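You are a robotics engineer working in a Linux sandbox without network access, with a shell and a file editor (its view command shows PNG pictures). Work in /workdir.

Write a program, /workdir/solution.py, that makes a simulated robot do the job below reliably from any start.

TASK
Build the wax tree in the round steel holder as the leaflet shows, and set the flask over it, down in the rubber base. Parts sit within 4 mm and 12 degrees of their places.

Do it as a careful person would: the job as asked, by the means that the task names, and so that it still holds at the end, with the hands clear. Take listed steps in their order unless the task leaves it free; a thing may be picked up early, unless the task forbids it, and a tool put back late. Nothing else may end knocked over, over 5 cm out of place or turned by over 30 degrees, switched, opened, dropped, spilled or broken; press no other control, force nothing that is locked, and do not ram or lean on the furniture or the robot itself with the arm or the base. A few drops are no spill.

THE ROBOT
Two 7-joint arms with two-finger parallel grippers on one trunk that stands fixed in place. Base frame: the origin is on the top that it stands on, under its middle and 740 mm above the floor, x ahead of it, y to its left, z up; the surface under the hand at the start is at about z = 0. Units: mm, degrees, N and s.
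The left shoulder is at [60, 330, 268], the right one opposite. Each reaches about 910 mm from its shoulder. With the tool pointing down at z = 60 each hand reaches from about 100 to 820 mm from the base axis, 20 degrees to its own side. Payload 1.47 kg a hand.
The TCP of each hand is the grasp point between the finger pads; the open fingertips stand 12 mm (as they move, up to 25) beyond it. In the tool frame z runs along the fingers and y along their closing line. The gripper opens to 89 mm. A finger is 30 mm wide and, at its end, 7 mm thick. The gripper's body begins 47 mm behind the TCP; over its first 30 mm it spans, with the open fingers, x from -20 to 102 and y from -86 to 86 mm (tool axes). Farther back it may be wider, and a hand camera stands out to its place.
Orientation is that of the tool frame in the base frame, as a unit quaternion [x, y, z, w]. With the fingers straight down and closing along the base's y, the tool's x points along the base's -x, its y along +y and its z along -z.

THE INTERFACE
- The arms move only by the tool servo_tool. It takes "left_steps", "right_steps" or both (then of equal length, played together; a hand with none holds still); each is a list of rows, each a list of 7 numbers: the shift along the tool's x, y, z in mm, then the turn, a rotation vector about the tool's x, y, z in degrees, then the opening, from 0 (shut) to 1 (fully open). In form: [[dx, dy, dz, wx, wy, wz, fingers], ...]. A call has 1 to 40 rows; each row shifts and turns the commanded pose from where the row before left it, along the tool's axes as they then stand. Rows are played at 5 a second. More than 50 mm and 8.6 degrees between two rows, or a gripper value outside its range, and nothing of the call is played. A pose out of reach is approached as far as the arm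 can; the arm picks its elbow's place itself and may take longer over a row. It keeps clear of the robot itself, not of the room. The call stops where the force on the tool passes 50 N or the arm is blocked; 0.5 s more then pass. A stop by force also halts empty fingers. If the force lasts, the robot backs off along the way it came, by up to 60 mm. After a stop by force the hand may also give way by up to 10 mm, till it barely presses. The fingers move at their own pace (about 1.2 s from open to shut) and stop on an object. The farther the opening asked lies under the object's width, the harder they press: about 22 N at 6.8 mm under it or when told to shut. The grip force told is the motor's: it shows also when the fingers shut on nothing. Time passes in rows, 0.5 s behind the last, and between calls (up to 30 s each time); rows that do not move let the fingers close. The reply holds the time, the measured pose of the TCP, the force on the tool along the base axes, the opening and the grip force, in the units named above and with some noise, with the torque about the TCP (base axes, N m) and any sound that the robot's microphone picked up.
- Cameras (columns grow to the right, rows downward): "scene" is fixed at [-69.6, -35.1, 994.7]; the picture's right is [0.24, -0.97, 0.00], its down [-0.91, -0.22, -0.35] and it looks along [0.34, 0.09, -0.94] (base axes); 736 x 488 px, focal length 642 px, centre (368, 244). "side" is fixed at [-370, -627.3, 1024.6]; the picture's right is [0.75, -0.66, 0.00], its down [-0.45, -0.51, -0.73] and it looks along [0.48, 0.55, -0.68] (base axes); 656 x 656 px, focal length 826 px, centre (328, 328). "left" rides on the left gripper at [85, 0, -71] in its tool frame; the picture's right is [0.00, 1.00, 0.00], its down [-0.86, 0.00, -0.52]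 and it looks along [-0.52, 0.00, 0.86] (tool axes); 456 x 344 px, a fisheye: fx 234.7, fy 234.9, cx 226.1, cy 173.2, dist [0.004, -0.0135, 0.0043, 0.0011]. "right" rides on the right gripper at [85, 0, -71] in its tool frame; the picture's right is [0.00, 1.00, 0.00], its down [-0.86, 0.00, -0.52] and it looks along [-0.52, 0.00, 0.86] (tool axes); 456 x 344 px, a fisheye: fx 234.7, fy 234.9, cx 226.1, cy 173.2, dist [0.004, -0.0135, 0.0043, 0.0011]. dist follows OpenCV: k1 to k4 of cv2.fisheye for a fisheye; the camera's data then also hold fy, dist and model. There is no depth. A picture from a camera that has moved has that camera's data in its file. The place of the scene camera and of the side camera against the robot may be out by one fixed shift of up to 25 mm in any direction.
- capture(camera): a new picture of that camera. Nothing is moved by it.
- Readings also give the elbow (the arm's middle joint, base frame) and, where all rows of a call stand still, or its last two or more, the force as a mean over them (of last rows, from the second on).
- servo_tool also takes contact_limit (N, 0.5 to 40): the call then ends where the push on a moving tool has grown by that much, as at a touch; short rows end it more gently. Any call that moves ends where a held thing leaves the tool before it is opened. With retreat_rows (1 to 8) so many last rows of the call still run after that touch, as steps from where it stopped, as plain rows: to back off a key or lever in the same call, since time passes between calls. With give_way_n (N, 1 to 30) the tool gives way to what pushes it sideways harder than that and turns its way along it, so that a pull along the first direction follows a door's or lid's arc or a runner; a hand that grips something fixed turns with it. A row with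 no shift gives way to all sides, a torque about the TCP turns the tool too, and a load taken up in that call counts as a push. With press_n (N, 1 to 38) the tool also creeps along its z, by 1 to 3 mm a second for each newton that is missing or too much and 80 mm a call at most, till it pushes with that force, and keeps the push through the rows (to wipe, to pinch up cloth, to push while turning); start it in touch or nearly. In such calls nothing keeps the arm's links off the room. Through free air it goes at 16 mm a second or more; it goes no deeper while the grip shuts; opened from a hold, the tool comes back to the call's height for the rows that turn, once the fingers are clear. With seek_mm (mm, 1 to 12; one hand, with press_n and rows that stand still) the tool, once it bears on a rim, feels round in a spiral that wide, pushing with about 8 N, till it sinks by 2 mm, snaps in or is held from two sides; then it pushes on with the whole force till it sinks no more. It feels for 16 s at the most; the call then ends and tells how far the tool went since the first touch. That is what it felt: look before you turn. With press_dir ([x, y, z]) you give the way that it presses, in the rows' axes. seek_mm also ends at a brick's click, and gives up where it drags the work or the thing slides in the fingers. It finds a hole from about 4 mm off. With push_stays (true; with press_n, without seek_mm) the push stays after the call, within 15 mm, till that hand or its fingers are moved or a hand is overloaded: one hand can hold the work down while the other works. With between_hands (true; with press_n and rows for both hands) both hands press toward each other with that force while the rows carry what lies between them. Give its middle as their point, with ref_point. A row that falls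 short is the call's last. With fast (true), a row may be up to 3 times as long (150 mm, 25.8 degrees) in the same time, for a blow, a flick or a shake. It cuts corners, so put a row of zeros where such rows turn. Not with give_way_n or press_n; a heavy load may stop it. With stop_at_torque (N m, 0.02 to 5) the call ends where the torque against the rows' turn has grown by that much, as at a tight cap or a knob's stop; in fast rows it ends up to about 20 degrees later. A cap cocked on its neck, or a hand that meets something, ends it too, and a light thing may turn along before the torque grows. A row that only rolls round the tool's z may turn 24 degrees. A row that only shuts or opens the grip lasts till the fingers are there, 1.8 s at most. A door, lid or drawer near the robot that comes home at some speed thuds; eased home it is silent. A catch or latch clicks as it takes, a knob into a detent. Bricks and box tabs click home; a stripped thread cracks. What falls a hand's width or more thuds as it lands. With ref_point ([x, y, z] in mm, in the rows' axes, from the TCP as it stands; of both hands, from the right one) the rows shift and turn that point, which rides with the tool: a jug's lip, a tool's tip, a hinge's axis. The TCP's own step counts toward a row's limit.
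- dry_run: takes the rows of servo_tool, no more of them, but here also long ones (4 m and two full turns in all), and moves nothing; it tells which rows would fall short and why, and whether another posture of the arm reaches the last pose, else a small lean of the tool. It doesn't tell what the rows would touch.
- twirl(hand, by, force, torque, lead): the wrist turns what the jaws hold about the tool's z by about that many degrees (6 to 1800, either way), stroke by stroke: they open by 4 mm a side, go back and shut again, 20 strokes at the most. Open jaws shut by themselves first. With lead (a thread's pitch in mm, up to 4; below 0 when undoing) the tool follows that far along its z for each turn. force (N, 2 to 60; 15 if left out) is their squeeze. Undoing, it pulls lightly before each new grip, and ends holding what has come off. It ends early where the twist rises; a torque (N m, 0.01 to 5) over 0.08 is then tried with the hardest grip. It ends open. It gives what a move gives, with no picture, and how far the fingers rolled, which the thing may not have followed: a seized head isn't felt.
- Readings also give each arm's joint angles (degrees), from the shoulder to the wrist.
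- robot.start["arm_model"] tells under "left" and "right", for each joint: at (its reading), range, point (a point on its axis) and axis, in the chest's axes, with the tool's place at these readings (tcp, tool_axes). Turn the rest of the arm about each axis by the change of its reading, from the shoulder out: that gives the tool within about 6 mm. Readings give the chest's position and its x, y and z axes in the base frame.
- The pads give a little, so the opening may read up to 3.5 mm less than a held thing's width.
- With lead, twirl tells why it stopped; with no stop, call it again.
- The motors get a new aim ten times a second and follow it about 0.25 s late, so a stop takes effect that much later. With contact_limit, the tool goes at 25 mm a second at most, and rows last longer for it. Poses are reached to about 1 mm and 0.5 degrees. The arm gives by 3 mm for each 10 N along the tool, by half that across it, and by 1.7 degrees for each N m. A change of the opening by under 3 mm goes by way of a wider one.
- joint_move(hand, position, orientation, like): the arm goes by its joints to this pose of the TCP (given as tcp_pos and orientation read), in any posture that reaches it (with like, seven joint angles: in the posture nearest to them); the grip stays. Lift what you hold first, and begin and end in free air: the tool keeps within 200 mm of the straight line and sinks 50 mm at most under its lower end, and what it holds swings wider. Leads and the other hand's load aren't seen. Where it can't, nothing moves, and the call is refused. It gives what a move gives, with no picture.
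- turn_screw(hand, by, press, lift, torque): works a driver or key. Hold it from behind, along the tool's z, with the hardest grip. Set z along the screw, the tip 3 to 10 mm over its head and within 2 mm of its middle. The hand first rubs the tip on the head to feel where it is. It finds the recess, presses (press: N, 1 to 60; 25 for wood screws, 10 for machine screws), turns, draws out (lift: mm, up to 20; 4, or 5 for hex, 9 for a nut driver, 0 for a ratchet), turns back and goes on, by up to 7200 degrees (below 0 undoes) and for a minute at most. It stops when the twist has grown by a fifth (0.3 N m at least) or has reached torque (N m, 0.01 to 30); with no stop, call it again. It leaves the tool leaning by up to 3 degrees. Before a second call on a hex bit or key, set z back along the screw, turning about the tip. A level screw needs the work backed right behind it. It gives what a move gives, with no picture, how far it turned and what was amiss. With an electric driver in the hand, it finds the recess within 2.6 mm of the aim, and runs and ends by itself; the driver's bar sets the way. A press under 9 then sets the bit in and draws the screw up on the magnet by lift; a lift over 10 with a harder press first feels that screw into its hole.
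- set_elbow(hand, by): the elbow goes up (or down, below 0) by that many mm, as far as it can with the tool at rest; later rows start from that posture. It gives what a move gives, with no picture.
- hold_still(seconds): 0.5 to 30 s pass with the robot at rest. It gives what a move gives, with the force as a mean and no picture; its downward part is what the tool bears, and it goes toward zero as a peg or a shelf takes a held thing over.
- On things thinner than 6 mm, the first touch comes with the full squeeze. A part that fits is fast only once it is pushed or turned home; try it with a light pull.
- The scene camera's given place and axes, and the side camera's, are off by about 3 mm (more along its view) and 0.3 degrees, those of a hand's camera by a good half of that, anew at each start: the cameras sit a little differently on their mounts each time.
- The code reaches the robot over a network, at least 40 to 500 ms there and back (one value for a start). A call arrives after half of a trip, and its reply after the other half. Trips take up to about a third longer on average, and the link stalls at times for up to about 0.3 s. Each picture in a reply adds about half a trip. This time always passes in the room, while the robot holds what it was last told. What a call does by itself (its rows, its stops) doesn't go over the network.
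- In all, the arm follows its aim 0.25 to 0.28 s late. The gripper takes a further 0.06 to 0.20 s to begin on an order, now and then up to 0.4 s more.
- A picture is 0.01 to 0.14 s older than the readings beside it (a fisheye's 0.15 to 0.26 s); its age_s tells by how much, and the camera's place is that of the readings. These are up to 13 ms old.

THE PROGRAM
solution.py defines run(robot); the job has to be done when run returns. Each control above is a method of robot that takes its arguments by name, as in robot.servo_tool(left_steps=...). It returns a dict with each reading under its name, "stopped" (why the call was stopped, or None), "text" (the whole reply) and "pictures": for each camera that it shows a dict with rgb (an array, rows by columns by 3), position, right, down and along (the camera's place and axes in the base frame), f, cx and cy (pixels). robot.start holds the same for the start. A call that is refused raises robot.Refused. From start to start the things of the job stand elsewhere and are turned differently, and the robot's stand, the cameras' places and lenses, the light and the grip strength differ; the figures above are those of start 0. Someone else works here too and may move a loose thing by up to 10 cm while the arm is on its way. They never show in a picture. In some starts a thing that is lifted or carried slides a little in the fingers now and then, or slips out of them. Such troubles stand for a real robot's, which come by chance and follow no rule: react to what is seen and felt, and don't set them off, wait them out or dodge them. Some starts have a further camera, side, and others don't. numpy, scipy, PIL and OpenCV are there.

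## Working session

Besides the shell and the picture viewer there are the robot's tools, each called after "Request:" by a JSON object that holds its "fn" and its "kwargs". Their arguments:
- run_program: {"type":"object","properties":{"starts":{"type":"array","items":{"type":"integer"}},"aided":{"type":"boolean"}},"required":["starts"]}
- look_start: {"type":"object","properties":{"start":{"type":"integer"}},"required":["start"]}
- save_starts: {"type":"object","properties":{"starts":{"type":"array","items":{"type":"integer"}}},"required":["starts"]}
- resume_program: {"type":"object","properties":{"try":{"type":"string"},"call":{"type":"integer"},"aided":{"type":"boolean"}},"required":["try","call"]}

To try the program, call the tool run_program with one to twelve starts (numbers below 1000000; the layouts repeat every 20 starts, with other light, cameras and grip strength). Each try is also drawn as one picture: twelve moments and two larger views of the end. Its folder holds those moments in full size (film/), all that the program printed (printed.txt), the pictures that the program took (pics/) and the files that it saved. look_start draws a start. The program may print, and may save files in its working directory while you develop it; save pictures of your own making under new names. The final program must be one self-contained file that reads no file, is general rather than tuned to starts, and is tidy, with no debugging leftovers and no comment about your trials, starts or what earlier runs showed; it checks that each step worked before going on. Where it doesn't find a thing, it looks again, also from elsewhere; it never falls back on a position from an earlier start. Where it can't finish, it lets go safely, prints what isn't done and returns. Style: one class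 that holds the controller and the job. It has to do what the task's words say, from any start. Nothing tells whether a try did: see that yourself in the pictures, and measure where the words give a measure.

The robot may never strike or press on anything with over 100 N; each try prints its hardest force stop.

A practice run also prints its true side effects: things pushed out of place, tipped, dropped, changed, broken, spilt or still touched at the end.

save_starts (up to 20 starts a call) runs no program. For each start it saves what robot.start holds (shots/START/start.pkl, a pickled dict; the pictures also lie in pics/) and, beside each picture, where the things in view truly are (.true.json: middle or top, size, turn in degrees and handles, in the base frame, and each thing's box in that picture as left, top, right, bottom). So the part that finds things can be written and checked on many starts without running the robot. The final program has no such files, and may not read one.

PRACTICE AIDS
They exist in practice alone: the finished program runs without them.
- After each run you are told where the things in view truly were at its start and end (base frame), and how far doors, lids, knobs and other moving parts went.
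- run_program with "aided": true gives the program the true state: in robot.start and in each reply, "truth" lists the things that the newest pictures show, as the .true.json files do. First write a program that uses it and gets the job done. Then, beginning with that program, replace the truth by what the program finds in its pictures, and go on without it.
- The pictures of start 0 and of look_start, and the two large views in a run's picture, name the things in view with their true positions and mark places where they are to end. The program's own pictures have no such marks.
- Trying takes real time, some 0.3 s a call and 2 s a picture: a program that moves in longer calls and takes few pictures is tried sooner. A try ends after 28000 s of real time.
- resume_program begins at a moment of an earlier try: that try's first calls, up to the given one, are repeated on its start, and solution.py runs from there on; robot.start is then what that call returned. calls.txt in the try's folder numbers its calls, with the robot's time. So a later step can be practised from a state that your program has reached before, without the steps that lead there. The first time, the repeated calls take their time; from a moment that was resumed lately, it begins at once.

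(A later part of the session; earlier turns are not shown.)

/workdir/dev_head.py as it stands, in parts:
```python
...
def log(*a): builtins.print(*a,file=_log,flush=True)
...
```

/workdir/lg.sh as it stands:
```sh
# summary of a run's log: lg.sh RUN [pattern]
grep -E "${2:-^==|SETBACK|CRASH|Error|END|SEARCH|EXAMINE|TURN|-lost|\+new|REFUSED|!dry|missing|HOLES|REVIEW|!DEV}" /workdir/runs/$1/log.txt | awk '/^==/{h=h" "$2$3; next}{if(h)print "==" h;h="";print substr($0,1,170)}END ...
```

Request:
{"fn": "run_program", "kwargs": {"starts": [0,2,3,4,5,6,7,8,9,10,11,12], "aided": true}}

```text
start 0: the program ran to its end; ended at 1464 s after 888 calls; force stops 0; side effects: none; picture: runs/019_start0/film.png
truly, at the start (base frame, mm): rubber sprue base middle [404.0, -260.0, 10.0], turned -164.0 degrees; short wax trunk middle [214.0, -45.0, 14.0], turned -148.0 degrees; wax runner middle [462.0, -31.0, 9.0], turned 81.0 degrees; green signet pattern middle [168.0, 325.0, 4.0], turned 110.0 degrees; green signet pattern middle [354.0, 339.0, 4.0], turned -20.0 degrees; green signet pattern middle [322.0, 253.0, 4.0], turned 27.0 degrees; green signet pattern middle [377.0, -53.0, 8.0], turned 16.0 degrees; green signet pattern middle [302.0, 71.0, 4.0], turned -19.0 degrees; long wax trunk middle [255.0, -149.0, 23.0], turned -2.0 degrees; wax runner middle [273.0, -306.0, 9.0], turned 119.0 degrees; blue band pattern middle [231.0, 224.0, 25.0], turned -6.0 degrees; blue band pattern middle [227.0, 185.0, 25.0], turned -6.0 degrees; blue band pattern middle [223.0, 145.0, 25.0], turned -6.0 degrees; blue band pattern middle [218.0, 105.0, 25.0], turned -6.0 degrees; blue band pattern middle [214.0, 65.0, 25.0], turned -6.0 degrees; purple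 heart pattern middle [320.0, -87.0, 22.0], turned 112.0 degrees
truly, at the end (base frame, mm): rubber sprue base middle [336.0, -70.0, 14.0], turned -166.0 degrees; short wax trunk middle [336.0, -71.0, 26.0], turned -150.0 degrees; wax runner middle [335.0, -68.0, 41.0], turned -163.0 degrees; green signet pattern middle [327.0, -45.0, 55.0], turned 109.0 degrees; green signet pattern middle [329.0, -99.0, 55.0], turned -110.0 degrees; green signet pattern middle [307.0, -69.0, 55.0], turned 179.0 degrees; green signet pattern middle [358.0, -87.0, 55.0], turned -37.0 degrees; green signet pattern middle [359.0, -53.0, 55.0], turned 36.0 degrees; long wax trunk middle [336.0, -71.0, 65.0], turned -7.0 degrees; wax runner middle [333.0, -71.0, 89.0], turned -90.0 degrees; blue band pattern middle [328.0, -98.0, 102.0], turned 72.0 degrees; blue band pattern middle [326.0, -45.0, 102.0], turned 109.0 degrees; blue band pattern middle [359.0, -87.0, 102.0], turned 145.0 degrees; blue band pattern middle [307.0, -70.0, 102.0], turned 2.0 degrees; blue band pattern middle [359.0, -53.0, 102.0], turned -141.0 degrees; purple heart pattern middle [336.0, -71.0, 108.0], turned 90.0 degrees

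start 2: the program ran to its end; ended at 1658 s after 921 calls; force stops 0; side effects: none; picture: runs/019_start2/film.png
truly, at the start (base frame, mm): rubber sprue base middle [411.0, -266.0, 10.0], turned -86.0 degrees; short wax trunk middle [152.0, 272.0, 14.0], turned 86.0 degrees; wax runner middle [171.0, -199.0, 9.0], turned 148.0 degrees; green signet pattern middle [510.0, 253.0, 4.0], turned -135.0 degrees; green signet pattern middle [413.0, 233.0, 4.0], turned 17.0 degrees; green signet pattern middle [452.0, 105.0, 4.0], turned 2.0 degrees; green signet pattern middle [273.0, -227.0, 4.0], turned 159.0 degrees; green signet pattern middle [444.0, -164.0, 4.0], turned -174.0 degrees; long wax trunk middle [240.0, -166.0, 23.0], turned -91.0 degrees; wax runner middle [205.0, -339.0, 9.0], turned -1.0 degrees; blue band pattern middle [172.0, 206.0, 25.0], turned 32.0 degrees; blue band pattern middle [194.0, 172.0, 25.0], turned 32.0 degrees; blue band pattern middle [215.0, 138.0, 25.0], turned 32.0 degrees; blue band pattern middle [236.0, 104.0, 25.0], turned 32.0 degrees; blue band pattern middle [258.0, 71.0, 25.0], turned 32.0 degrees; purple heart pattern middle [168.0, -66.0, 18.0], turned 1.0 degrees
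truly, at the end (base frame, mm): rubber sprue base middle [336.0, -70.0, 14.0], turned -82.0 degrees; short wax trunk middle [336.0, -70.0, 26.0], turned 119.0 degrees; wax runner middle [333.0, -70.0, 41.0], turned -90.0 degrees; green signet pattern middle [328.0, -98.0, 55.0], turned -110.0 degrees; green signet pattern middle [329.0, -43.0, 55.0], turned 102.0 degrees; green signet pattern middle [361.0, -88.0, 55.0], turned -41.0 degrees; green signet pattern middle [308.0, -71.0, 55.0], turned -178.0 degrees; green signet pattern middle [361.0, -53.0, 55.0], turned 31.0 degrees; long wax trunk middle [336.0, -70.0, 65.0], turned -83.0 degrees; wax runner middle [338.0, -68.0, 89.0], turned 127.0 degrees; blue band pattern middle [328.0, -97.0, 102.0], turned 71.0 degrees; blue band pattern middle [326.0, -44.0, 102.0], turned 108.0 degrees; blue band pattern middle [360.0, -88.0, 102.0], turned 145.0 degrees; blue band pattern middle [308.0, -72.0, 102.0], turned -179.0 degrees; blue band pattern middle [361.0, -54.0, 102.0], turned 39.0 degrees; purple heart pattern middle [336.0, -70.0, 108.0], turned 90.0 degrees

start 3: the program ran to its end; ended at 700 s after 460 calls; force stops 0; side effects: none; picture: runs/019_start3/film.png
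truly, at the start (base frame, mm): rubber sprue base middle [397.0, -285.0, 10.0], turned -28.0 degrees; short wax trunk middle [126.0, 141.0, 14.0], turned -7.0 degrees; wax runner middle [235.0, -338.0, 9.0], turned -148.0 degrees; green signet pattern middle [139.0, 256.0, 4.0], turned -23.0 degrees; green signet pattern middle [375.0, 281.0, 4.0], turned 124.0 degrees; green signet pattern middle [200.0, 173.0, 4.0], turned -26.0 degrees; green signet pattern middle [241.0, -246.0, 4.0], turned 140.0 degrees; green signet pattern middle [179.0, -52.0, 4.0], turned 11.0 degrees; long wax trunk middle [216.0, 40.0, 23.0], turned 145.0 degrees; wax runner middle [461.0, -147.0, 9.0], turned 99.0 degrees; blue band pattern middle [302.0, 215.0, 25.0], turned 3.0 degrees; blue band pattern middle [304.0, 175.0, 25.0], turned 3.0 degrees; blue band pattern middle [305.0, 135.0, 25.0], turned 3.0 degrees; blue band pattern middle [307.0, 95.0, 25.0], turned 3.0 degrees; blue band pattern middle [309.0, 55.0, 25.0], turned 3.0 degrees; purple heart pattern middle [442.0, -30.0, 18.0], turned -155.0 degrees
truly, at the end (base frame, mm): rubber sprue base middle [337.0, -69.0, 14.0], turned 33.0 degrees; short wax trunk middle [337.0, -69.0, 26.0], turned -4.0 degrees; wax runner middle [235.0, -338.0, 9.0], turned -148.0 degrees; green signet pattern middle [139.0, 256.0, 4.0], turned -23.0 degrees; green signet pattern middle [375.0, 281.0, 4.0], turned 124.0 degrees; green signet pattern middle [361.0, -86.0, 55.0], turned -36.0 degrees; green signet pattern middle [307.0, -71.0, 55.0], turned 179.0 degrees; green signet pattern middle [362.0, -52.0, 55.0], turned -144.0 degrees; long wax trunk middle [216.0, 40.0, 23.0], turned 145.0 degrees; wax runner middle [340.0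, -71.0, 41.0], turned 55.0 degrees; blue band pattern middle [300.0, 213.0, 25.0], turned 3.0 degrees; blue band pattern middle [302.0, 173.0, 25.0], turned 3.0 degrees; blue band pattern middle [304.0, 133.0, 25.0], turned 3.0 degrees; blue band pattern middle [306.0, 93.0, 25.0], turned 3.0 degrees; blue band pattern middle [308.0, 53.0, 25.0], turned 3.0 degrees; purple heart pattern middle [442.0, -30.0, 18.0], turned -155.0 degrees
Stopped: the left arm refused a move. Not done: signet 4, signet 5, long trunk, upper runner, band 1, band 2, band 3, band 4, band 5, heart, flask

start 4: the program ran to its end; ended at 621 s after 295 calls; force stops 0; side effects: none; picture: runs/019_start4/film.png
truly, at the start (base frame, mm): rubber sprue base middle [320.0, -282.0, 10.0], turned 118.0 degrees; short wax trunk middle [365.0, 64.0, 14.0], turned -97.0 degrees; wax runner middle [334.0, -104.0, 9.0], turned -72.0 degrees; green signet pattern middle [214.0, 244.0, 4.0], turned 80.0 degrees; green signet pattern middle [222.0, 339.0, 4.0], turned 65.0 degrees; green signet pattern middle [332.0, 213.0, 4.0], turned 81.0 degrees; green signet pattern middle [89.0, -104.0, 4.0], turned 40.0 degrees; green signet pattern middle [204.0, -117.0, 12.0], turned 112.0 degrees; long wax trunk middle [401.0, -149.0, 23.0], turned 104.0 degrees; wax runner middle [180.0, -255.0, 9.0], turned -50.0 degrees; blue band pattern middle [181.0, 134.0, 25.0], turned -18.0 degrees; blue band pattern middle [168.0, 96.0, 25.0], turned -18.0 degrees; blue band pattern middle [156.0, 58.0, 25.0], turned -18.0 degrees; blue band pattern middle [143.0, 20.0, 25.0], turned -18.0 degrees; blue band pattern middle [130.0, -18.0, 25.0], turned -18.0 degrees; purple heart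 pattern middle [362.0, 19.0, 18.0], turned -155.0 degrees
truly, at the end (base frame, mm): rubber sprue base middle [238.0, -70.0, 14.0], turned 118.0 degrees; short wax trunk middle [238.0, -70.0, 26.0], turned -101.0 degrees; wax runner middle [241.0, -71.0, 41.0], turned 54.0 degrees; green signet pattern middle [214.0, 244.0, 4.0], turned 80.0 degrees; green signet pattern middle [222.0, 339.0, 4.0], turned 65.0 degrees; green signet pattern middle [332.0, 213.0, 4.0], turned 81.0 degrees; green signet pattern middle [420.0, 26.0, 4.0], turned -169.0 degrees; green signet pattern middle [364.0, -150.0, 4.0], turned -27.0 degrees; long wax trunk middle [401.0, -149.0, 23.0], turned 104.0 degrees; wax runner middle [180.0, -255.0, 9.0], turned -50.0 degrees; blue band pattern middle [181.0, 134.0, 25.0], turned -18.0 degrees; blue band pattern middle [168.0, 96.0, 25.0], turned -18.0 degrees; blue band pattern middle [156.0, 58.0, 25.0], turned -18.0 degrees; blue band pattern middle [143.0, 20.0, 25.0], turned -18.0 degrees; blue band pattern middle [130.0, -18.0, 25.0], turned -18.0 degrees; purple heart pattern middle [362.0, 19.0, 18.0], turned -155.0 degrees
Stopped: no free way for the left arm. Not done: signet 1, signet 2, signet 3, signet 4, signet 5, long trunk, upper runner, band 1, band 2, band 3, band 4, band 5, heart, flask

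start 5: the program ran to its end; ended at 565 s after 295 calls; force stops 0; side effects: none; picture: runs/019_start5/film.png
truly, at the start (base frame, mm): rubber sprue base middle [313.0, -269.0, 10.0], turned 144.0 degrees; short wax trunk middle [6.0, 199.0, 14.0], turned 180.0 degrees; wax runner middle [87.0, -91.0, 9.0], turned -90.0 degrees; green signet pattern middle [328.0, 239.0, 4.0], turned -34.0 degrees; green signet pattern middle [73.0, 14.0, 4.0], turned 174.0 degrees; green signet pattern middle [394.0, -100.0, 4.0], turned -108.0 degrees; green signet pattern middle [236.0, -41.0, 8.0], turned -31.0 degrees; green signet pattern middle [304.0, -59.0, 11.0], turned 89.0 degrees; long wax trunk middle [87.0, -184.0, 23.0], turned -125.0 degrees; wax runner middle [171.0, -192.0, 9.0], turned 41.0 degrees; blue band pattern middle [218.0, 227.0, 25.0], turned -2.0 degrees; blue band pattern middle [217.0, 187.0, 25.0], turned -2.0 degrees; blue band pattern middle [216.0, 147.0, 25.0], turned -2.0 degrees; blue band pattern middle [215.0, 107.0, 25.0], turned -2.0 degrees; blue band pattern middle [214.0, 67.0, 25.0], turned -2.0 degrees; purple heart pattern middle [356.0, -150.0, 18.0], turned 131.0 degrees
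truly, at the end (base frame, mm): rubber sprue base middle [238.0, -70.0, 15.0], turned 144.0 degrees; short wax trunk middle [-12.0, 203.0, 6.0], turned 88.0 degrees; wax runner middle [87.0, -91.0, 9.0], turned -90.0 degrees; green signet pattern middle [328.0, 239.0, 4.0], turned -34.0 degrees; green signet pattern middle [73.0, 14.0, 4.0], turned 174.0 degrees; green signet pattern middle [394.0, -100.0, 4.0], turned -108.0 degrees; green signet pattern middle [288.0, 319.0, 4.0], turned 60.0 degrees; green signet pattern middle [355.0, -7.0, 4.0], turned 0.0 degrees; long wax trunk middle [87.0, -184.0, 23.0], turned -125.0 degrees; wax runner middle [171.0, -192.0, 9.0], turned 41.0 degrees; blue band pattern middle [218.0, 227.0, 25.0], turned -2.0 degrees; blue band pattern middle [217.0, 187.0, 25.0], turned -2.0 degrees; blue band pattern middle [216.0, 147.0, 25.0], turned -2.0 degrees; blue band pattern middle [215.0, 107.0, 25.0], turned -2.0 degrees; blue band pattern middle [214.0, 67.0, 25.0], turned -2.0 degrees; purple heart pattern middle [356.0, -150.0, 18.0], turned 131.0 degrees
Stopped: the left arm refused a move. Not done: short trunk, lower runner, signet 1, signet 2, signet 3, signet 4, signet 5, long trunk, upper runner, band 1, band 2, band 3, band 4, band 5, heart, flask

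start 6: the program ran to its end; ended at 1785 s after 1176 calls; force stops 0; side effects: none; picture: runs/019_start6/film.png
truly, at the start (base frame, mm): rubber sprue base middle [399.0, -216.0, 10.0], turned -28.0 degrees; short wax trunk middle [425.0, 210.0, 14.0], turned 179.0 degrees; wax runner middle [198.0, -272.0, 9.0], turned -162.0 degrees; green signet pattern middle [177.0, 21.0, 4.0], turned -26.0 degrees; green signet pattern middle [288.0, 37.0, 13.0], turned 148.0 degrees; green signet pattern middle [96.0, 12.0, 4.0], turned 53.0 degrees; green signet pattern middle [268.0, -202.0, 4.0], turned -160.0 degrees; green signet pattern middle [78.0, -90.0, 4.0], turned -118.0 degrees; long wax trunk middle [278.0, -24.0, 27.0], turned 75.0 degrees; wax runner middle [408.0, -35.0, 9.0], turned 165.0 degrees; blue band pattern middle [255.0, 268.0, 25.0], turned -1.0 degrees; blue band pattern middle [254.0, 228.0, 25.0], turned -1.0 degrees; blue band pattern middle [254.0, 188.0, 25.0], turned -1.0 degrees; blue band pattern middle [253.0, 148.0, 25.0], turned -1.0 degrees; blue band pattern middle [253.0, 108.0, 25.0], turned -1.0 degrees; purple heart pattern middle [379.0, 37.0, 18.0], turned 32.0 degrees
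truly, at the end (base frame, mm): rubber sprue base middle [288.0, -20.0, 14.0], turned -30.0 degrees; short wax trunk middle [288.0, -21.0, 26.0], turned -170.0 degrees; wax runner middle [287.0, -24.0, 89.0], turned -19.0 degrees; green signet pattern middle [280.0, 6.0, 55.0], turned 109.0 degrees; green signet pattern middle [313.0, -4.0, 55.0], turned 30.0 degrees; green signet pattern middle [314.0, -37.0, 55.0], turned -29.0 degrees; green signet pattern middle [261.0, -21.0, 55.0], turned -173.0 degrees; green signet pattern middle [281.0, -49.0, 55.0], turned -110.0 degrees; long wax trunk middle [288.0, -21.0, 65.0], turned 108.0 degrees; wax runner middle [287.0, -24.0, 41.0], turned -17.0 degrees; blue band pattern middle [278.0, -49.0, 102.0], turned -108.0 degrees; blue band pattern middle [279.0, 8.0, 102.0], turned -72.0 degrees; blue band pattern middle [313.0, -38.0, 102.0], turned -36.0 degrees; blue band pattern middle [261.0, -21.0, 102.0], turned 5.0 degrees; blue band pattern middle [313.0, -5.0, 102.0], turned 36.0 degrees; purple heart pattern middle [288.0, -21.0, 108.0], turned -91.0 degrees

start 7: the program ran to its end; ended at 1262 s after 943 calls; force stops 0; side effects: none; picture: runs/019_start7/film.png
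truly, at the start (base frame, mm): rubber sprue base middle [446.0, -255.0, 10.0], turned -86.0 degrees; short wax trunk middle [244.0, -247.0, 14.0], turned 122.0 degrees; wax runner middle [143.0, 70.0, 9.0], turned -87.0 degrees; green signet pattern middle [176.0, 201.0, 4.0], turned -38.0 degrees; green signet pattern middle [477.0, 210.0, 4.0], turned -138.0 degrees; green signet pattern middle [494.0, 88.0, 4.0], turned -139.0 degrees; green signet pattern middle [311.0, -6.0, 8.0], turned 95.0 degrees; green signet pattern middle [427.0, 273.0, 4.0], turned -101.0 degrees; long wax trunk middle [492.0, -24.0, 23.0], turned 175.0 degrees; wax runner middle [128.0, -32.0, 9.0], turned -130.0 degrees; blue band pattern middle [309.0, 252.0, 25.0], turned -6.0 degrees; blue band pattern middle [305.0, 212.0, 25.0], turned -6.0 degrees; blue band pattern middle [301.0, 172.0, 25.0], turned -6.0 degrees; blue band pattern middle [297.0, 132.0, 25.0], turned -6.0 degrees; blue band pattern middle [293.0, 92.0, 25.0], turned -6.0 degrees; purple heart pattern middle [352.0, -6.0, 22.0], turned 28.0 degrees
truly, at the end (base frame, mm): rubber sprue base middle [338.0, -19.0, 14.0], turned -88.0 degrees; short wax trunk middle [338.0, -19.0, 26.0], turned 127.0 degrees; wax runner middle [340.0, -21.0, 89.0], turned 55.0 degrees; green signet pattern middle [329.0, -49.0, 55.0], turned -111.0 degrees; green signet pattern middle [362.0, -38.0, 55.0], turned 145.0 degrees; green signet pattern middle [307.0, -20.0, 55.0], turned 177.0 degrees; green signet pattern middle [359.0, -2.0, 55.0], turned -145.0 degrees; long wax trunk middle [338.0, -20.0, 65.0], turned 172.0 degrees; wax runner middle [340.0, -21.0, 41.0], turned 55.0 degrees; blue band pattern middle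 [329.0, -48.0, 102.0], turned 72.0 degrees; blue band pattern middle [326.0, 8.0, 102.0], turned -74.0 degrees; blue band pattern middle [360.0, -36.0, 102.0], turned 142.0 degrees; blue band pattern middle [308.0, -21.0, 102.0], turned 0.0 degrees; blue band pattern middle [361.0, -3.0, 102.0], turned -143.0 degrees; purple heart pattern middle [337.0, -20.0, 108.0], turned 90.0 degrees; perforated steel flask middle [339.0, -19.0, 74.0], turned -136.0 degrees

start 8: the program ran to its end; ended at 1475 s after 1012 calls; force stops 0; side effects: none; picture: runs/019_start8/film.png
truly, at the start (base frame, mm): rubber sprue base middle [324.0, -208.0, 10.0], turned 78.0 degrees; short wax trunk middle [195.0, 435.0, 14.0], turned 64.0 degrees; wax runner middle [128.0, 114.0, 9.0], turned 6.0 degrees; green signet pattern middle [103.0, 204.0, 4.0], turned -153.0 degrees; green signet pattern middle [183.0, -124.0, 4.0], turned 145.0 degrees; green signet pattern middle [291.0, 377.0, 4.0], turned -109.0 degrees; green signet pattern middle [448.0, -16.0, 4.0], turned 92.0 degrees; green signet pattern middle [444.0, 299.0, 4.0], turned -96.0 degrees; long wax trunk middle [300.0, -83.0, 23.0], turned -165.0 degrees; wax runner middle [218.0, 48.0, 9.0], turned -13.0 degrees; blue band pattern middle [302.0, 315.0, 25.0], turned 0.0 degrees; blue band pattern middle [302.0, 275.0, 25.0], turned 0.0 degrees; blue band pattern middle [302.0, 235.0, 25.0], turned 0.0 degrees; blue band pattern middle [302.0, 195.0, 25.0], turned 0.0 degrees; blue band pattern middle [302.0, 155.0, 25.0], turned 0.0 degrees; purple heart pattern middle [396.0, -73.0, 18.0], turned -126.0 degrees
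truly, at the end (base frame, mm): rubber sprue base middle [338.0, 30.0, 14.0], turned 79.0 degrees; short wax trunk middle [338.0, 30.0, 26.0], turned 72.0 degrees; wax runner middle [340.0, 31.0, 89.0], turned 125.0 degrees; green signet pattern middle [330.0, 4.0, 55.0], turned -106.0 degrees; green signet pattern middle [361.0, 49.0, 55.0], turned 37.0 degrees; green signet pattern middle [310.0, 31.0, 55.0], turned -3.0 degrees; green signet pattern middle [329.0, 59.0, 55.0], turned 110.0 degrees; green signet pattern middle [361.0, 15.0, 55.0], turned -33.0 degrees; long wax trunk middle [338.0, 30.0, 65.0], turned -173.0 degrees; wax runner middle [340.0, 32.0, 41.0], turned 127.0 degrees; blue band pattern middle [328.0, 4.0, 102.0], turned 71.0 degrees; blue band pattern middle [329.0, 58.0, 102.0], turned -72.0 degrees; blue band pattern middle [363.0, 13.0, 102.0], turned 143.0 degrees; blue band pattern middle [311.0, 30.0, 102.0], turned 178.0 degrees; blue band pattern middle [362.0, 47.0, 102.0], turned -144.0 degrees; purple heart pattern middle [338.0, 30.0, 108.0], turned -90.0 degrees

start 9: the program ran to its end; ended at 1275 s after 829 calls; force stops 0; side effects: none; picture: runs/019_start9/film.png
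truly, at the start (base frame, mm): rubber sprue base middle [419.0, -220.0, 10.0], turned 112.0 degrees; short wax trunk middle [284.0, -132.0, 14.0], turned -29.0 degrees; wax runner middle [160.0, 31.0, 9.0], turned 34.0 degrees; green signet pattern middle [321.0, 23.0, 8.0], turned -52.0 degrees; green signet pattern middle [225.0, -120.0, 4.0], turned 151.0 degrees; green signet pattern middle [450.0, 235.0, 4.0], turned 119.0 degrees; green signet pattern middle [451.0, 186.0, 4.0], turned -3.0 degrees; green signet pattern middle [332.0, 340.0, 4.0], turned -107.0 degrees; long wax trunk middle [501.0, 155.0, 23.0], turned -176.0 degrees; wax runner middle [263.0, -197.0, 9.0], turned 107.0 degrees; blue band pattern middle [316.0, 264.0, 25.0], turned 2.0 degrees; blue band pattern middle [317.0, 224.0, 25.0], turned 2.0 degrees; blue band pattern middle [318.0, 184.0, 25.0], turned 2.0 degrees; blue band pattern middle [320.0, 144.0, 25.0], turned 2.0 degrees; blue band pattern middle [321.0, 104.0, 25.0], turned 2.0 degrees; purple heart pattern middle [457.0, -47.0, 18.0], turned 86.0 degrees
truly, at the end (base frame, mm): rubber sprue base middle [336.0, -20.0, 14.0], turned 114.0 degrees; short wax trunk middle [336.0, -21.0, 26.0], turned -26.0 degrees; wax runner middle [335.0, -18.0, 41.0], turned -162.0 degrees; green signet pattern middle [308.0, -19.0, 55.0], turned -179.0 degrees; green signet pattern middle [358.0, -2.0, 55.0], turned 38.0 degrees; green signet pattern middle [326.0, 8.0, 55.0], turned -70.0 degrees; green signet pattern middle [359.0, -36.0, 55.0], turned 146.0 degrees; green signet pattern middle [326.0, -47.0, 55.0], turned 74.0 degrees; long wax trunk middle [336.0, -21.0, 65.0], turned -174.0 degrees; wax runner middle [338.0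, -22.0, 89.0], turned 56.0 degrees; blue band pattern middle [327.0, -48.0, 102.0], turned 73.0 degrees; blue band pattern middle [326.0, 7.0, 102.0], turned -71.0 degrees; blue band pattern middle [360.0, -37.0, 102.0], turned 146.0 degrees; blue band pattern middle [307.0, -21.0, 102.0], turned 2.0 degrees; blue band pattern middle [359.0, -3.0, 102.0], turned -143.0 degrees; purple heart pattern middle [336.0, -20.0, 108.0], turned 91.0 degrees

start 10: the program ran to its end; ended at 1193 s after 795 calls; force stops 0; side effects: none; picture: runs/019_start10/film.png
truly, at the start (base frame, mm): rubber sprue base middle [366.0, -172.0, 10.0], turned -94.0 degrees; short wax trunk middle [445.0, 311.0, 14.0], turned 4.0 degrees; wax runner middle [150.0, -11.0, 9.0], turned 133.0 degrees; green signet pattern middle [456.0, 206.0, 4.0], turned -15.0 degrees; green signet pattern middle [259.0, 388.0, 4.0], turned -134.0 degrees; green signet pattern middle [425.0, -76.0, 4.0], turned 143.0 degrees; green signet pattern middle [318.0, -5.0, 8.0], turned -134.0 degrees; green signet pattern middle [248.0, 83.0, 4.0], turned -92.0 degrees; long wax trunk middle [180.0, 306.0, 23.0], turned -52.0 degrees; wax runner middle [112.0, -149.0, 9.0], turned 53.0 degrees; blue band pattern middle [314.0, 319.0, 25.0], turned 1.0 degrees; blue band pattern middle [315.0, 279.0, 25.0], turned 1.0 degrees; blue band pattern middle [316.0, 239.0, 25.0], turned 1.0 degrees; blue band pattern middle [317.0, 199.0, 25.0], turned 1.0 degrees; blue band pattern middle [318.0, 159.0, 25.0], turned 1.0 degrees; purple heart pattern middle [157.0, 234.0, 18.0], turned 79.0 degrees
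truly, at the end (base frame, mm): rubber sprue base middle [337.0, 29.0, 14.0], turned -94.0 degrees; wax runner middle [339.0, 27.0, 41.0], turned 55.0 degrees; green signet pattern middle [361.0, 10.0, 55.0], turned 140.0 degrees; green signet pattern middle [330.0, -1.0, 55.0], turned 70.0 degrees; green signet pattern middle [308.0, 30.0, 55.0], turned 179.0 degrees; green signet pattern middle [362.0, 46.0, 55.0], turned 29.0 degrees; green signet pattern middle [329.0, 55.0, 55.0], turned 105.0 degrees; long wax trunk middle [337.0, 29.0, 65.0], turned -49.0 degrees; wax runner middle [334.0, 28.0, 89.0], turned -91.0 degrees; blue band pattern middle [327.0, 1.0, 102.0], turned 72.0 degrees; blue band pattern middle [328.0, 56.0, 102.0], turned -73.0 degrees; blue band pattern middle [360.0, 11.0, 102.0], turned 144.0 degrees; blue band pattern middle [308.0, 27.0, 102.0], turned 178.0 degrees; blue band pattern middle [360.0, 43.0, 102.0], turned -146.0 degrees; purple heart pattern middle [337.0, 28.0, 108.0], turned 90.0 degrees; perforated steel flask middle [337.0, 28.0, 74.0], turned 69.0 degrees

start 11: the program ran to its end; ended at 1211 s after 862 calls; force stops 0; side effects: none; picture: runs/019_start11/film.png
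truly, at the start (base frame, mm): rubber sprue base middle [349.0, -175.0, 10.0], turned -90.0 degrees; short wax trunk middle [289.0, 12.0, 18.0], turned -175.0 degrees; wax runner middle [49.0, -218.0, 9.0], turned 175.0 degrees; green signet pattern middle [291.0, 108.0, 4.0], turned -168.0 degrees; green signet pattern middle [97.0, -35.0, 4.0], turned 58.0 degrees; green signet pattern middle [94.0, 52.0, 4.0], turned -83.0 degrees; green signet pattern middle [281.0, -45.0, 8.0], turned -171.0 degrees; green signet pattern middle [136.0, -159.0, 4.0], turned 110.0 degrees; long wax trunk middle [316.0, 264.0, 23.0], turned 92.0 degrees; wax runner middle [404.0, -56.0, 9.0], turned 33.0 degrees; blue band pattern middle [252.0, 265.0, 25.0], turned 0.0 degrees; blue band pattern middle [252.0, 225.0, 25.0], turned 0.0 degrees; blue band pattern middle [252.0, 185.0, 25.0], turned 0.0 degrees; blue band pattern middle [252.0, 145.0, 25.0], turned 0.0 degrees; blue band pattern middle [252.0, 105.0, 25.0], turned 0.0 degrees; purple heart pattern middle [53.0, 232.0, 18.0], turned 153.0 degrees
truly, at the end (base frame, mm): rubber sprue base middle [287.0, -21.0, 14.0], turned -92.0 degrees; short wax trunk middle [287.0, -21.0, 26.0], turned -162.0 degrees; wax runner middle [289.0, -23.0, 89.0], turned 54.0 degrees; green signet pattern middle [276.0, -50.0, 55.0], turned -108.0 degrees; green signet pattern middle [257.0, -23.0, 55.0], turned 180.0 degrees; green signet pattern middle [277.0, 5.0, 55.0], turned 109.0 degrees; green signet pattern middle [311.0, -6.0, 55.0], turned -143.0 degrees; green signet pattern middle [311.0, -40.0, 55.0], turned -30.0 degrees; long wax trunk middle [287.0, -21.0, 65.0], turned 85.0 degrees; wax runner middle [286.0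, -24.0, 41.0], turned -19.0 degrees; blue band pattern middle [278.0, -50.0, 102.0], turned -108.0 degrees; blue band pattern middle [277.0, 5.0, 102.0], turned -72.0 degrees; blue band pattern middle [309.0, -39.0, 102.0], turned 143.0 degrees; blue band pattern middle [258.0, -22.0, 102.0], turned 1.0 degrees; blue band pattern middle [310.0, -3.0, 102.0], turned 35.0 degrees; purple heart pattern middle [53.0, 232.0, 18.0], turned 153.0 degrees
Stopped: the left arm refused a move. Not done: heart, flask

start 12: the program ran to its end; ended at 471 s after 127 calls; force stops 0; side effects: wt signet2 is still touched; picture: runs/019_start12/film.png
truly, at the start (base frame, mm): rubber sprue base middle [438.0, -201.0, 10.0], turned -84.0 degrees; short wax trunk middle [472.0, 149.0, 14.0], turned 174.0 degrees; wax runner middle [264.0, -112.0, 9.0], turned 174.0 degrees; green signet pattern middle [432.0, 319.0, 4.0], turned 81.0 degrees; green signet pattern middle [371.0, 89.0, 11.0], turned 138.0 degrees; green signet pattern middle [465.0, 193.0, 4.0], turned 73.0 degrees; green signet pattern middle [120.0, 16.0, 4.0], turned 174.0 degrees; green signet pattern middle [416.0, -110.0, 4.0], turned -130.0 degrees; long wax trunk middle [446.0, 7.0, 23.0], turned 140.0 degrees; wax runner middle [135.0, -187.0, 9.0], turned -57.0 degrees; blue band pattern middle [302.0, 254.0, 25.0], turned -37.0 degrees; blue band pattern middle [278.0, 222.0, 25.0], turned -37.0 degrees; blue band pattern middle [254.0, 190.0, 25.0], turned -37.0 degrees; blue band pattern middle [230.0, 158.0, 25.0], turned -37.0 degrees; blue band pattern middle [206.0, 126.0, 25.0], turned -37.0 degrees; purple heart pattern middle [363.0, 321.0, 18.0], turned -107.0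 degrees
truly, at the end (base frame, mm): rubber sprue base middle [438.0, -201.0, 10.0], turned -84.0 degrees; short wax trunk middle [472.0, 149.0, 14.0], turned 174.0 degrees; wax runner middle [264.0, -112.0, 9.0], turned 174.0 degrees; green signet pattern middle [432.0, 319.0, 4.0], turned 81.0 degrees; green signet pattern middle [380.0, 84.0, 11.0], turned 140.0 degrees; green signet pattern middle [465.0, 193.0, 4.0], turned 73.0 degrees; green signet pattern middle [120.0, 16.0, 4.0], turned 174.0 degrees; green signet pattern middle [416.0, -110.0, 4.0], turned -130.0 degrees; long wax trunk middle [446.0, 7.0, 23.0], turned 140.0 degrees; wax runner middle [135.0, -187.0, 9.0], turned -57.0 degrees; blue band pattern middle [302.0, 254.0, 25.0], turned -37.0 degrees; blue band pattern middle [278.0, 222.0, 25.0], turned -37.0 degrees; blue band pattern middle [254.0, 190.0, 25.0], turned -37.0 degrees; blue band pattern middle [230.0, 158.0, 25.0], turned -37.0 degrees; blue band pattern middle [206.0, 126.0, 25.0], turned -37.0 degrees; purple heart pattern middle [363.0, 321.0, 18.0], turned -107.0 degrees
Stopped: there is no place for the signet. Not done: rubber base, short trunk, lower runner, signet 1, signet 2, signet 3, signet 4, signet 5, long trunk, upper runner, band 1, band 2, band 3, band 4, band 5, heart, flask
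CRASH
```

```bash
cd /workdir; ls runs | tail -13; for s in 0 2 6 7 8 9 10; do echo "##### $s"; ./lg.sh 019_start$s | cut -c1-200 | grep -v "^HOLES" | head -40; done
```

```text
018_start14
019_start0
019_start10
019_start11
019_start12
019_start2
019_start3
019_start4
019_start5
019_start6
019_start7
019_start8
019_start9
##### 0
SURVEY missing [] 
== rubberbase shorttrunk lowerrunner signet1
SETBACK #215 signet 1 the signet has slid in the fingers
== signet2 signet3
   !REFUSED joint_move it found no way there; nothing moved
   !REFUSED joint_move it found no way there; nothing moved
   #388 665s joint r [173.9  68.1 117.6] F [-0.4  0.5 -0.2] w 50.0 [ 78  -1  -4 138   0  43  74] !DEV like [ 94  -1 -20 138  -1  43  74]  
== signet4
   !REFUSED joint_move it found no way there; nothing moved
== signet5
REVIEW #580 True [('lower runner', -1), ('signet 1', 1), ('signet 2', -1), ('signet 3', -2), ('signet 4', 0), ('signet 5', -1)]
== longtrunk upperrunner band1 band2 band3 band4 band5 heart#781
SETBACK #801 heart the heart has slid in the fingers
SETBACK #811 heart the heart has slid in the fingers
REVIEW #841 True [('upper runner', 0), ('band 1', 5), ('band 2', 2), ('band 3', 0), ('band 4', 1), ('band 5', 0), ('heart', 1)]
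== flask#841
REVIEW #884 True []
END 1464s #885 cpu 126
##### 2
SURVEY missing [] 
== rubberbase shorttrunk lowerrunner signet1
   !REFUSED joint_move it found no way there; nothing moved
   !REFUSED joint_move it found no way there; nothing moved
   !REFUSED joint_move it found no way there; nothing moved
   #177 329s joint r [488.5  38.7 236.9] F [ 0.1 -0.1  0.5] w 22.8 [ 15   0  20 134 -48   0  75] !DEV like [ -4   0  39 135 -46   0  73]  
   #178 331s joint r [421.2  46.8 192.2] F [-1.  -0.7  0.1] w 22.8 [ 14   1  20 142 -60 -13  60] !DEV like [-14   1  48 143 -58 -13  59]  
== signet2 signet3
SETBACK #383 signet 3 the signet did not go in
== signet4
   !REFUSED joint_move it found no way there; nothing moved
== signet5
REVIEW #632 True [('lower runner', 1), ('signet 1', -3), ('signet 2', 2), ('signet 3', -1), ('signet 4', -2), ('signet 5', -4)]
== longtrunk upperrunner band1 band2 band3 band4 band5 heart#837
SETBACK #856 heart the heart has slid in the fingers
REVIEW #884 True [('upper runner', 1), ('band 1', 2), ('band 2', 0), ('band 3', 1), ('band 4', 3), ('band 5', 0), ('heart', 0)]
== flask#884
REVIEW #916 True []
END 1657s #917 cpu 103
##### 6
SURVEY missing [] 
== rubberbase
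EXAMINE #74 signet[291.5  43.   12.6] y148 t93 s0.88L
 +new #83 signet[290.4  47.    4.2] y144 t85 s0.66
SETBACK #109 rubber base there is no room to grip the signet
SETBACK #113 rubber base there is no room to grip the signet
SETBACK #119 rubber base the signet has moved
SETBACK #124 rubber base there is no room to grip the signet
== shorttrunk
   #183 325s joint l [287.7 -21.  103.7] F [1.1 0.6 0.2] w 12.0 [ 41   2  16 138  -1  41 -92] !DEV like [ 59   1  -2 138   0  41 -93]  
== lowerrunner
SETBACK #209 lower runner the runner has slid in the fingers
   #217 374s joint l [292.5 -20.9 123. ] F [ 0.1 -0.5  0.9] w 13.9 [108  -1 -52 136   0  44  60] !DEV like [129  -1 -73 136  -1  44  60]  
SETBACK #260 lower runner the runner did not go in
== signet1
SETBACK #352 signet 1 the signet has slid in the fingers
SETBACK #361 signet 1 the signet has slid in the fingers
== signet2
   !REFUSED joint_move it found no way there; nothing moved
SETBACK #482 signet 2 the signet has slid in the fingers
SETBACK #492 signet 2 the signet has slid in the fingers
== signet3
   #566 883s joint l [310.7 -37.8 146.5] F [0.5 0.  0.4] w 11.0 [  27    2   29  128    0   50 -160] !DEV like [  45    2   11  128    0   51 -160]  
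SETBACK #568 signet 3 the signet has slid in the fingers
   #576 900s joint l [311.1 -38.2 146.1] F [-0.3  0.8  0.5] w 11.0 [  27    3   29  128   -1   50 -160] !DEV like [  45    2   11  128    0   51 -160]  
SETBACK #578 signet 3 the signet has slid in the fingers
== signet4 signet5
REVIEW #796 True [('lower runner', 1), ('signet 1', -4), ('signet 2', 6), ('signet 3', 4), ('signet 4', 1), ('signet 5', 0)]
== longtrunk
SETBACK #812 long trunk the long trunk has slid in the fingers
SETBACK #822 long trunk the long trunk has slid in the fingers
== upperrunner band1 band2
 -lost #902 band[251.4 271.5  32.8] y2 t0 s0.60
SETBACK #916 band 2 the band has slid in the fingers
SETBACK #924 band 2 the band has slid in the fingers
== band3
 +new #952 band[255.2 273.8  32.8] y-3 t0 s0.97
== band4
SETBACK #1016 band 4 the band did not go in
== band5
##### 7
SURVEY missing [] 
== rubberbase shorttrunk lowerrunner
   !REFUSED joint_move it found no way there; nothing moved
== signet1 signet2
   !REFUSED joint_move it found no way there; nothing moved
   #280 405s joint l [624.4  90.8 326.9] F [0.  0.  0.7] w 22.7 [-17   0  40 120 -30  15  47] !DEV like [  2   0  20 120 -30  15  47]  
   #321 456s joint l [306.9 -20.  145.9] F [-0.7 -0.4 -0.3] w 10.8 [ 44  -2  12 134  -3  46  58] !DEV like [ 65  -2  -9 134  -4  47  58]  
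== signet3
   !REFUSED joint_move it found no way there; nothing moved
   !REFUSED joint_move it found no way there; nothing moved
   #349 498s joint l [667.5 154.8 403.2] F [0.3 0.3 0.1] w 22.7 [-12  -1  26 115 -50  11  62] !DEV like [  4  -1  10 115 -51  12  63]  
== signet4
   !REFUSED joint_move it found no way there; nothing moved
== signet5
   !REFUSED joint_move it found no way there; nothing moved
 TURN #572 signet 5 -5.2
   #587 813s joint l [338.  -31.8 149.2] F [0.1 0.2 0.6] w 50.4 [ 50  -2   1 135   9  38 140] !DEV like [ 33  -2  17 135  10  38 140]  
REVIEW #596 False [('lower runner', -1), ('signet 1', -2), ('signet 2', -11), ('signet 3', -2), ('signet 4', 1), ('signet 5', 1)]
 TURN #596 signet 2 -11.2
   #598 827s joint l [308.7 -18.1 146.4] F [-0.3 -0.3  0.5] w 50.0 [ 46  -2   9 133   0  48  43] !DEV like [ 61  -2  -7 133   0  48  44]  
   #619 852s joint l [332.  -30.6 148.8] F [ 0.3 -1.2 -0.3] w 88.8 [ 10  -1  40 133  14  44 109] !DEV like [-18  -1  68 133  14  44 108]  
REVIEW #624 False [('lower runner', 2), ('signet 1', 0), ('signet 2', -1), ('signet 3', 2), ('signet 4', 3), ('signet 5', 7)]
 TURN #624 signet 5 6.9
 TURN #641 signet 5 3.7
== longtrunk upperrunner band1 band2 band3 band4 band5
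   #843 1130s joint l [330.  -45.9 186.4] F [ 0.1  0.2 -0.9] w 8.9 [ 36  -1  17 126   6  52 121] !DEV like [ 63  -1 -10 126   5  52 122]  
== heart#856
REVIEW #897 True [('upper runner', 1), ('band 1', 2), ('band 2', 1), ('band 3', 0), ('band 4', -1), ('band 5', -1), ('heart', 0)]
== flask#897
   #909 1220s joint l [498.6 161.8 273.3] F [-0.8 -0.7 -4.6] w 5.1 [ -1  -2  22 111   1  70 -91] !DEV like [-18  -2  38 111   2  70 -92]  
REVIEW #936 True []
END 1262s #937 cpu 105
##### 8
SURVEY missing [] 
== rubberbase shorttrunk lowerrunner signet1
   !REFUSED joint_move it found no way there; nothing moved
== signet2
   !REFUSED joint_move it found no way there; nothing moved
== signet3 signet4
   !REFUSED joint_move it found no way there; nothing moved
   !REFUSED joint_move it found no way there; nothing moved
== signet5
   #474 738s joint r [ 216.7 -101.2   84.2] F [ 0.5 -0.1 -0.1] w 50.4 [ 90   1 -14 145 -29  68 -25] !DEV like [112   1 -36 145 -28  67 -26]  
   !REFUSED joint_move it found no way there; nothing moved
   #496 766s joint r [273.4 132.5 158.1] F [-0.2  0.5  0.6] w 22.9 [ 69   2  -4 134  -1  24  10] !DEV like [ 93   2 -28 135   1  24   9]  
REVIEW #552 True [('lower runner', 1), ('signet 1', 2), ('signet 2', -3), ('signet 3', 4), ('signet 4', 3), ('signet 5', 2)]
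== longtrunk upperrunner band1 band2 band3 band4 band5 heart#754
REVIEW #793 True [('upper runner', -1), ('band 1', 1), ('band 2', -1), ('band 3', 1), ('band 4', -1), ('band 5', -2), ('heart', 0)]
== flask#793
 -lost #798 flask[  4.2 213.4  65. ] y3 t0 s0.60
SETBACK #798 flask the flask has moved
SEARCH #799 ['flask']
   !REFUSED joint_move it found no way there; nothing moved
   #808 1175s joint l [ -0.6 198.2 146.3] F [ 0.1 -0.9 -0.1] w 88.6 [129 -65 -15 173 -12  81  16] !DEV like [129 -79 -25 175 -19  88  55] stopped (left hand): the arm was
 +new #808 flask[-15.2 107.6  65. ] y3 t0 s0.51
EXAMINE #808 flask[-15.2 107.6  65. ] y3 t0 s0.51
   #813 1186s joint l [  5.4 187.7 159.7] F [-0.2 -0.2 -0.3] w 88.6 [126 -64 -17 170 -12  82  17] !DEV like [  0 -12   2 100  33 100 -15] stopped (left hand): the arm was
   #824 1206s joint l [332.2  11.7 163.6] F [-0.4 -0.1 -0.4] w 88.6 [ 56   0  -2 128  -9  59 -45] !DEV like [ 97  -1 -44 128  -9  60 -45]  
 +new #826 flask[454.2 -91.4  65. ] y2 t0 s0.51
EXAMINE #826 flask[454.2 -91.4  65. ] y2 t0 s0.51
 +new #844 flask[161.  -38.8  65. ] y-2 t0 s0.58
EXAMINE #844 flask[161.  -38.8  65. ] y-2 t0 s0.58
 +new #853 flask[417.7  78.   65. ] y-2 t0 s0.58
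 -lost #857 flask[417.2  78.   65. ] y-3 t0 s0.60
SETBACK #857 flask the flask has moved
SEARCH #858 ['flask']
 +new #869 flask[276.3 104.3  65. ] y1 t0 s0.62
EXAMINE #869 flask[276.3 104.3  65. ] y1 t0 s0.62
 +new #889 flask[466.1 -64.6  65. ] y-3 t0 s0.60
EXAMINE #889 flask[466.1 -64.6  65. ] y-3 t0 s0.60
 +new #904 flask[116.4 -47.9  65. ] y2 t0 s0.70
EXAMINE #904 flask[116.4 -47.9  65. ] y2 t0 s0.70
 +new #916 flask[34.9 81.5 65. ] y1 t0 s0.78
##### 9
SURVEY missing [] 
== rubberbase
   #112 183s joint r [336.5 -20.4  91.4] F [-1.2 -1.  -1.9] w 16.1 [ 37   3  11 139  -1  38  79] !DEV like [ 53   3  -4 139   0  38  78]  
== shorttrunk lowerrunner signet1
SETBACK #219 signet 1 the signet has slid in the fingers
== signet2 signet3
   !REFUSED joint_move it found no way there; nothing moved
== signet4
   #410 629s joint r [328.6   7.8 146.7] F [0.8 0.1 0.8] w 10.8 [ 98   0 -46 131  -2  50 126] !DEV like [120   0 -68 131  -3  50 126]  
== signet5
   !REFUSED joint_move it found no way there; nothing moved
REVIEW #523 True [('lower runner', -1), ('signet 1', 2), ('signet 2', -1), ('signet 3', 3), ('signet 4', 0), ('signet 5', -1)]
== longtrunk
   #537 838s joint l [337.2 -21.3 154.7] F [0.3 0.2 0. ] w 12.0 [ 33   1  19 128  -1  50 -92] !DEV like [ 17   1  34 128  -1  50 -92]  
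SETBACK #539 long trunk the long trunk has slid in the fingers
== upperrunner band1 band2 band3 band4 band5
   #716 1095s joint l [327.8 -47.5 185.6] F [-0.7  0.5 -0.3] w 9.0 [ 37   2  18 122  -1  56 127] !DEV like [ 20   2  35 122  -1  56 128]  
== heart#730
   #763 1166s joint l [326.  -18.8 195.4] F [ 0.  -0.5  0.4] w 88.8 [ 37   1  12 121   8  65  46] !DEV like [  3   1  46 121   7  65  46]  
REVIEW #765 True [('upper runner', 0), ('band 1', 1), ('band 2', 1), ('band 3', -1), ('band 4', -1), ('band 5', -1), ('heart', 0)]
== flask#765
   #776 1186s joint l [460.8 358.5 180.5] F [0.3 0.1 0. ] w 0.0 [ 12 -10 -16 136  -3  54 -58] !DEV like [ 30 -10  -3 120  -1  70 -27] stopped (left hand): the held thing 
SETBACK #776 flask the left arm was stopped on its way
SEARCH #778 ['flask']
 +new #788 flask[538.5 427.3  65. ] y-2 t0 s0.88
   #790 1210s joint l [513.  399.4 151. ] F [0.5 0.6 3.2] w 49.8 [  8  10 -19 118   6  62  13] !DEV like [ 11  -2 -22 128  -1  54 -84] stopped (left hand): the held thing
SETBACK #790 flask the left arm was stopped on its way
REVIEW #826 True []
END 1275s #827 cpu 119
##### 10
SURVEY missing [] 
== rubberbase shorttrunk lowerrunner signet1 signet2 signet3 signet4
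   !REFUSED joint_move it found no way there; nothing moved
== signet5
 TURN #499 signet 5 3.8
   #521 794s joint l [337.9  41.9 148.4] F [-0.4 -0.7 -0.2] w 88.5 [ 33  -1  16 131  -7  58 -35] !DEV like [ 55  -1  -6 131  -8  58 -34]  
REVIEW #523 True [('lower runner', 1), ('signet 1', -2), ('signet 2', 0), ('signet 3', -5), ('signet 4', 0), ('signet 5', -1)]
== longtrunk upperrunner band1 band2 band3 band4 band5 heart#713
   !REFUSED joint_move it found no way there; nothing moved
   !REFUSED joint_move it found no way there; nothing moved
REVIEW #752 True [('upper runner', -1), ('band 1', -3), ('band 2', -2), ('band 3', 0), ('band 4', -1), ('band 5', -2), ('heart', 0)]
== flask#752
   #754 1134s joint l [512.3 394.4 179.8] F [-0.2 -0.2 -0.2] w 50.0 [   8    1  -16  124    0   55 -151] !DEV like [  31    1  -40  124    1   55 -152]  
REVIEW #791 True []
END 1193s #792 cpu 121
```

```bash
cd /workdir; cat > lg.sh <<'E'
# summary of a run's log: lg.sh RUN [pattern]
grep -E "${2:-^==|SETBACK|CRASH|Error|END|SEARCH|EXAMINE|TURN|-lost|\+new|!dry|missing \['|REVIEW.*False|stopped}" /workdir/runs/$1/log.txt | sed 's/stopped ([a-z]* hand): //; s/; the commanded.*//' | awk '/^==/{h=h" "$2$3; next}{if(h)print "==" h;h="";k=$0;sub(/#[0-9]+/,"",k);if(k==p){n++;next};if(n)print "   (x" n+1 ")";n=0;p=k;print substr($0,1,230)}END{if(h)print "==" h}'
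E
for s in 3 4 5 11 12; do echo "##### $s"; ./lg.sh 019_start$s | head -30; done; echo "#### 6"; ./lg.sh 019_start6 | tail -12; echo "#### 8"; ./lg.sh 019_start8 | tail -12;  grep -A12 CRASH runs/019_start12/log.txt | tail -12
```

```text
##### 3
##### 4
##### 5
##### 11
##### 12
#### 6
#### 8
  File "solution.py", line 1965, in run
    try: j.work()
         ~~~~~~^^
  File "solution.py", line 1869, in work
    self.empty(hand)
    ~~~~~~~~~~^^^^^^
  File "solution.py", line 1859, in empty
    self.let_go(hand)
    ~~~~~~~~~~~^^^^^^
  File "solution.py", line 1912, in g
    c=before(j,*a) if before else None
      ~~~~~~^^^^^^./lg.sh: line 2: syntax error near unexpected token `('
./lg.sh: line 2: `grep -E "${2:-^==|SETBACK|CRASH|Error|END|SEARCH|EXAMINE|TURN|-lost|\+new|!dry|missing \['|REVIEW.*False|stopped}" /workdir/runs/$1/log.txt | sed 's/stopped ([a-z]* hand): //; s/; the commanded.*//' | awk '/^==/{h=h" "$2$3; next}{if(h)print "==" h;h="";k=$0;sub(/#[0-9]+/,"",k);if(k==p){n++;next};if(n)print "   (x" n+1 ")";n=0;p=k;print substr($0,1,230)}END{if(h)print "==" h}''
./lg.sh: line 2: syntax error near unexpected token `('
./lg.sh: line 2: `grep -E "${2:-^==|SETBACK|CRASH|Error|END|SEARCH|EXAMINE|TURN|-lost|\+new|!dry|missing \['|REVIEW.*False|stopped}" /workdir/runs/$1/log.txt | sed 's/stopped ([a-z]* hand): //; s/; the commanded.*//' | awk '/^==/{h=h" "$2$3; next}{if(h)print "==" h;h="";k=$0;sub(/#[0-9]+/,"",k);if(k==p){n++;next};if(n)print "   (x" n+1 ")";n=0;p=k;print substr($0,1,230)}END{if(h)print "==" h}''
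./lg.sh: line 2: syntax error near unexpected token `('
./lg.sh: line 2: `grep -E "${2:-^==|SETBACK|CRASH|Error|END|SEARCH|EXAMINE|TURN|-lost|\+new|!dry|missing \['|REVIEW.*False|stopped}" /workdir/runs/$1/log.txt | sed 's/stopped ([a-z]* hand): //; s/; the commanded.*//' | awk '/^==/{h=h" "$2$3; next}{if(h)print "==" h;h="";k=$0;sub(/#[0-9]+/,"",k);if(k==p){n++;next};if(n)print "   (x" n+1 ")";n=0;p=k;print substr($0,1,230)}END{if(h)print "==" h}''
./lg.sh: line 2: syntax error near unexpected token `('
./lg.sh: line 2: `grep -E "${2:-^==|SETBACK|CRASH|Error|END|SEARCH|EXAMINE|TURN|-lost|\+new|!dry|missing \['|REVIEW.*False|stopped}" /workdir/runs/$1/log.txt | sed 's/stopped ([a-z]* hand): //; s/; the commanded.*//' | awk '/^==/{h=h" "$2$3; next}{if(h)print "==" h;h="";k=$0;sub(/#[0-9]+/,"",k);if(k==p){n++;next};if(n)print "   (x" n+1 ")";n=0;p=k;print substr($0,1,230)}END{if(h)print "==" h}''
./lg.sh: line 2: syntax error near unexpected token `('
./lg.sh: line 2: `grep -E "${2:-^==|SETBACK|CRASH|Error|END|SEARCH|EXAMINE|TURN|-lost|\+new|!dry|missing \['|REVIEW.*False|stopped}" /workdir/runs/$1/log.txt | sed 's/stopped ([a-z]* hand): //; s/; the commanded.*//' | awk '/^==/{h=h" "$2$3; next}{if(h)print "==" h;h="";k=$0;sub(/#[0-9]+/,"",k);if(k==p){n++;next};if(n)print "   (x" n+1 ")";n=0;p=k;print substr($0,1,230)}END{if(h)print "==" h}''
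./lg.sh: line 2: syntax error near unexpected token `('
./lg.sh: line 2: `grep -E "${2:-^==|SETBACK|CRASH|Error|END|SEARCH|EXAMINE|TURN|-lost|\+new|!dry|missing \['|REVIEW.*False|stopped}" /workdir/runs/$1/log.txt | sed 's/stopped ([a-z]* hand): //; s/; the commanded.*//' | awk '/^==/{h=h" "$2$3; next}{if(h)print "==" h;h="";k=$0;sub(/#[0-9]+/,"",k);if(k==p){n++;next};if(n)print "   (x" n+1 ")";n=0;p=k;print substr($0,1,230)}END{if(h)print "==" h}''
./lg.sh: line 2: syntax error near unexpected token `('
./lg.sh: line 2: `grep -E "${2:-^==|SETBACK|CRASH|Error|END|SEARCH|EXAMINE|TURN|-lost|\+new|!dry|missing \['|REVIEW.*False|stopped}" /workdir/runs/$1/log.txt | sed 's/stopped ([a-z]* hand): //; s/; the commanded.*//' | awk '/^==/{h=h" "$2$3; next}{if(h)print "==" h;h="";k=$0;sub(/#[0-9]+/,"",k);if(k==p){n++;next};if(n)print "   (x" n+1 ")";n=0;p=k;print substr($0,1,230)}END{if(h)print "==" h}''
```

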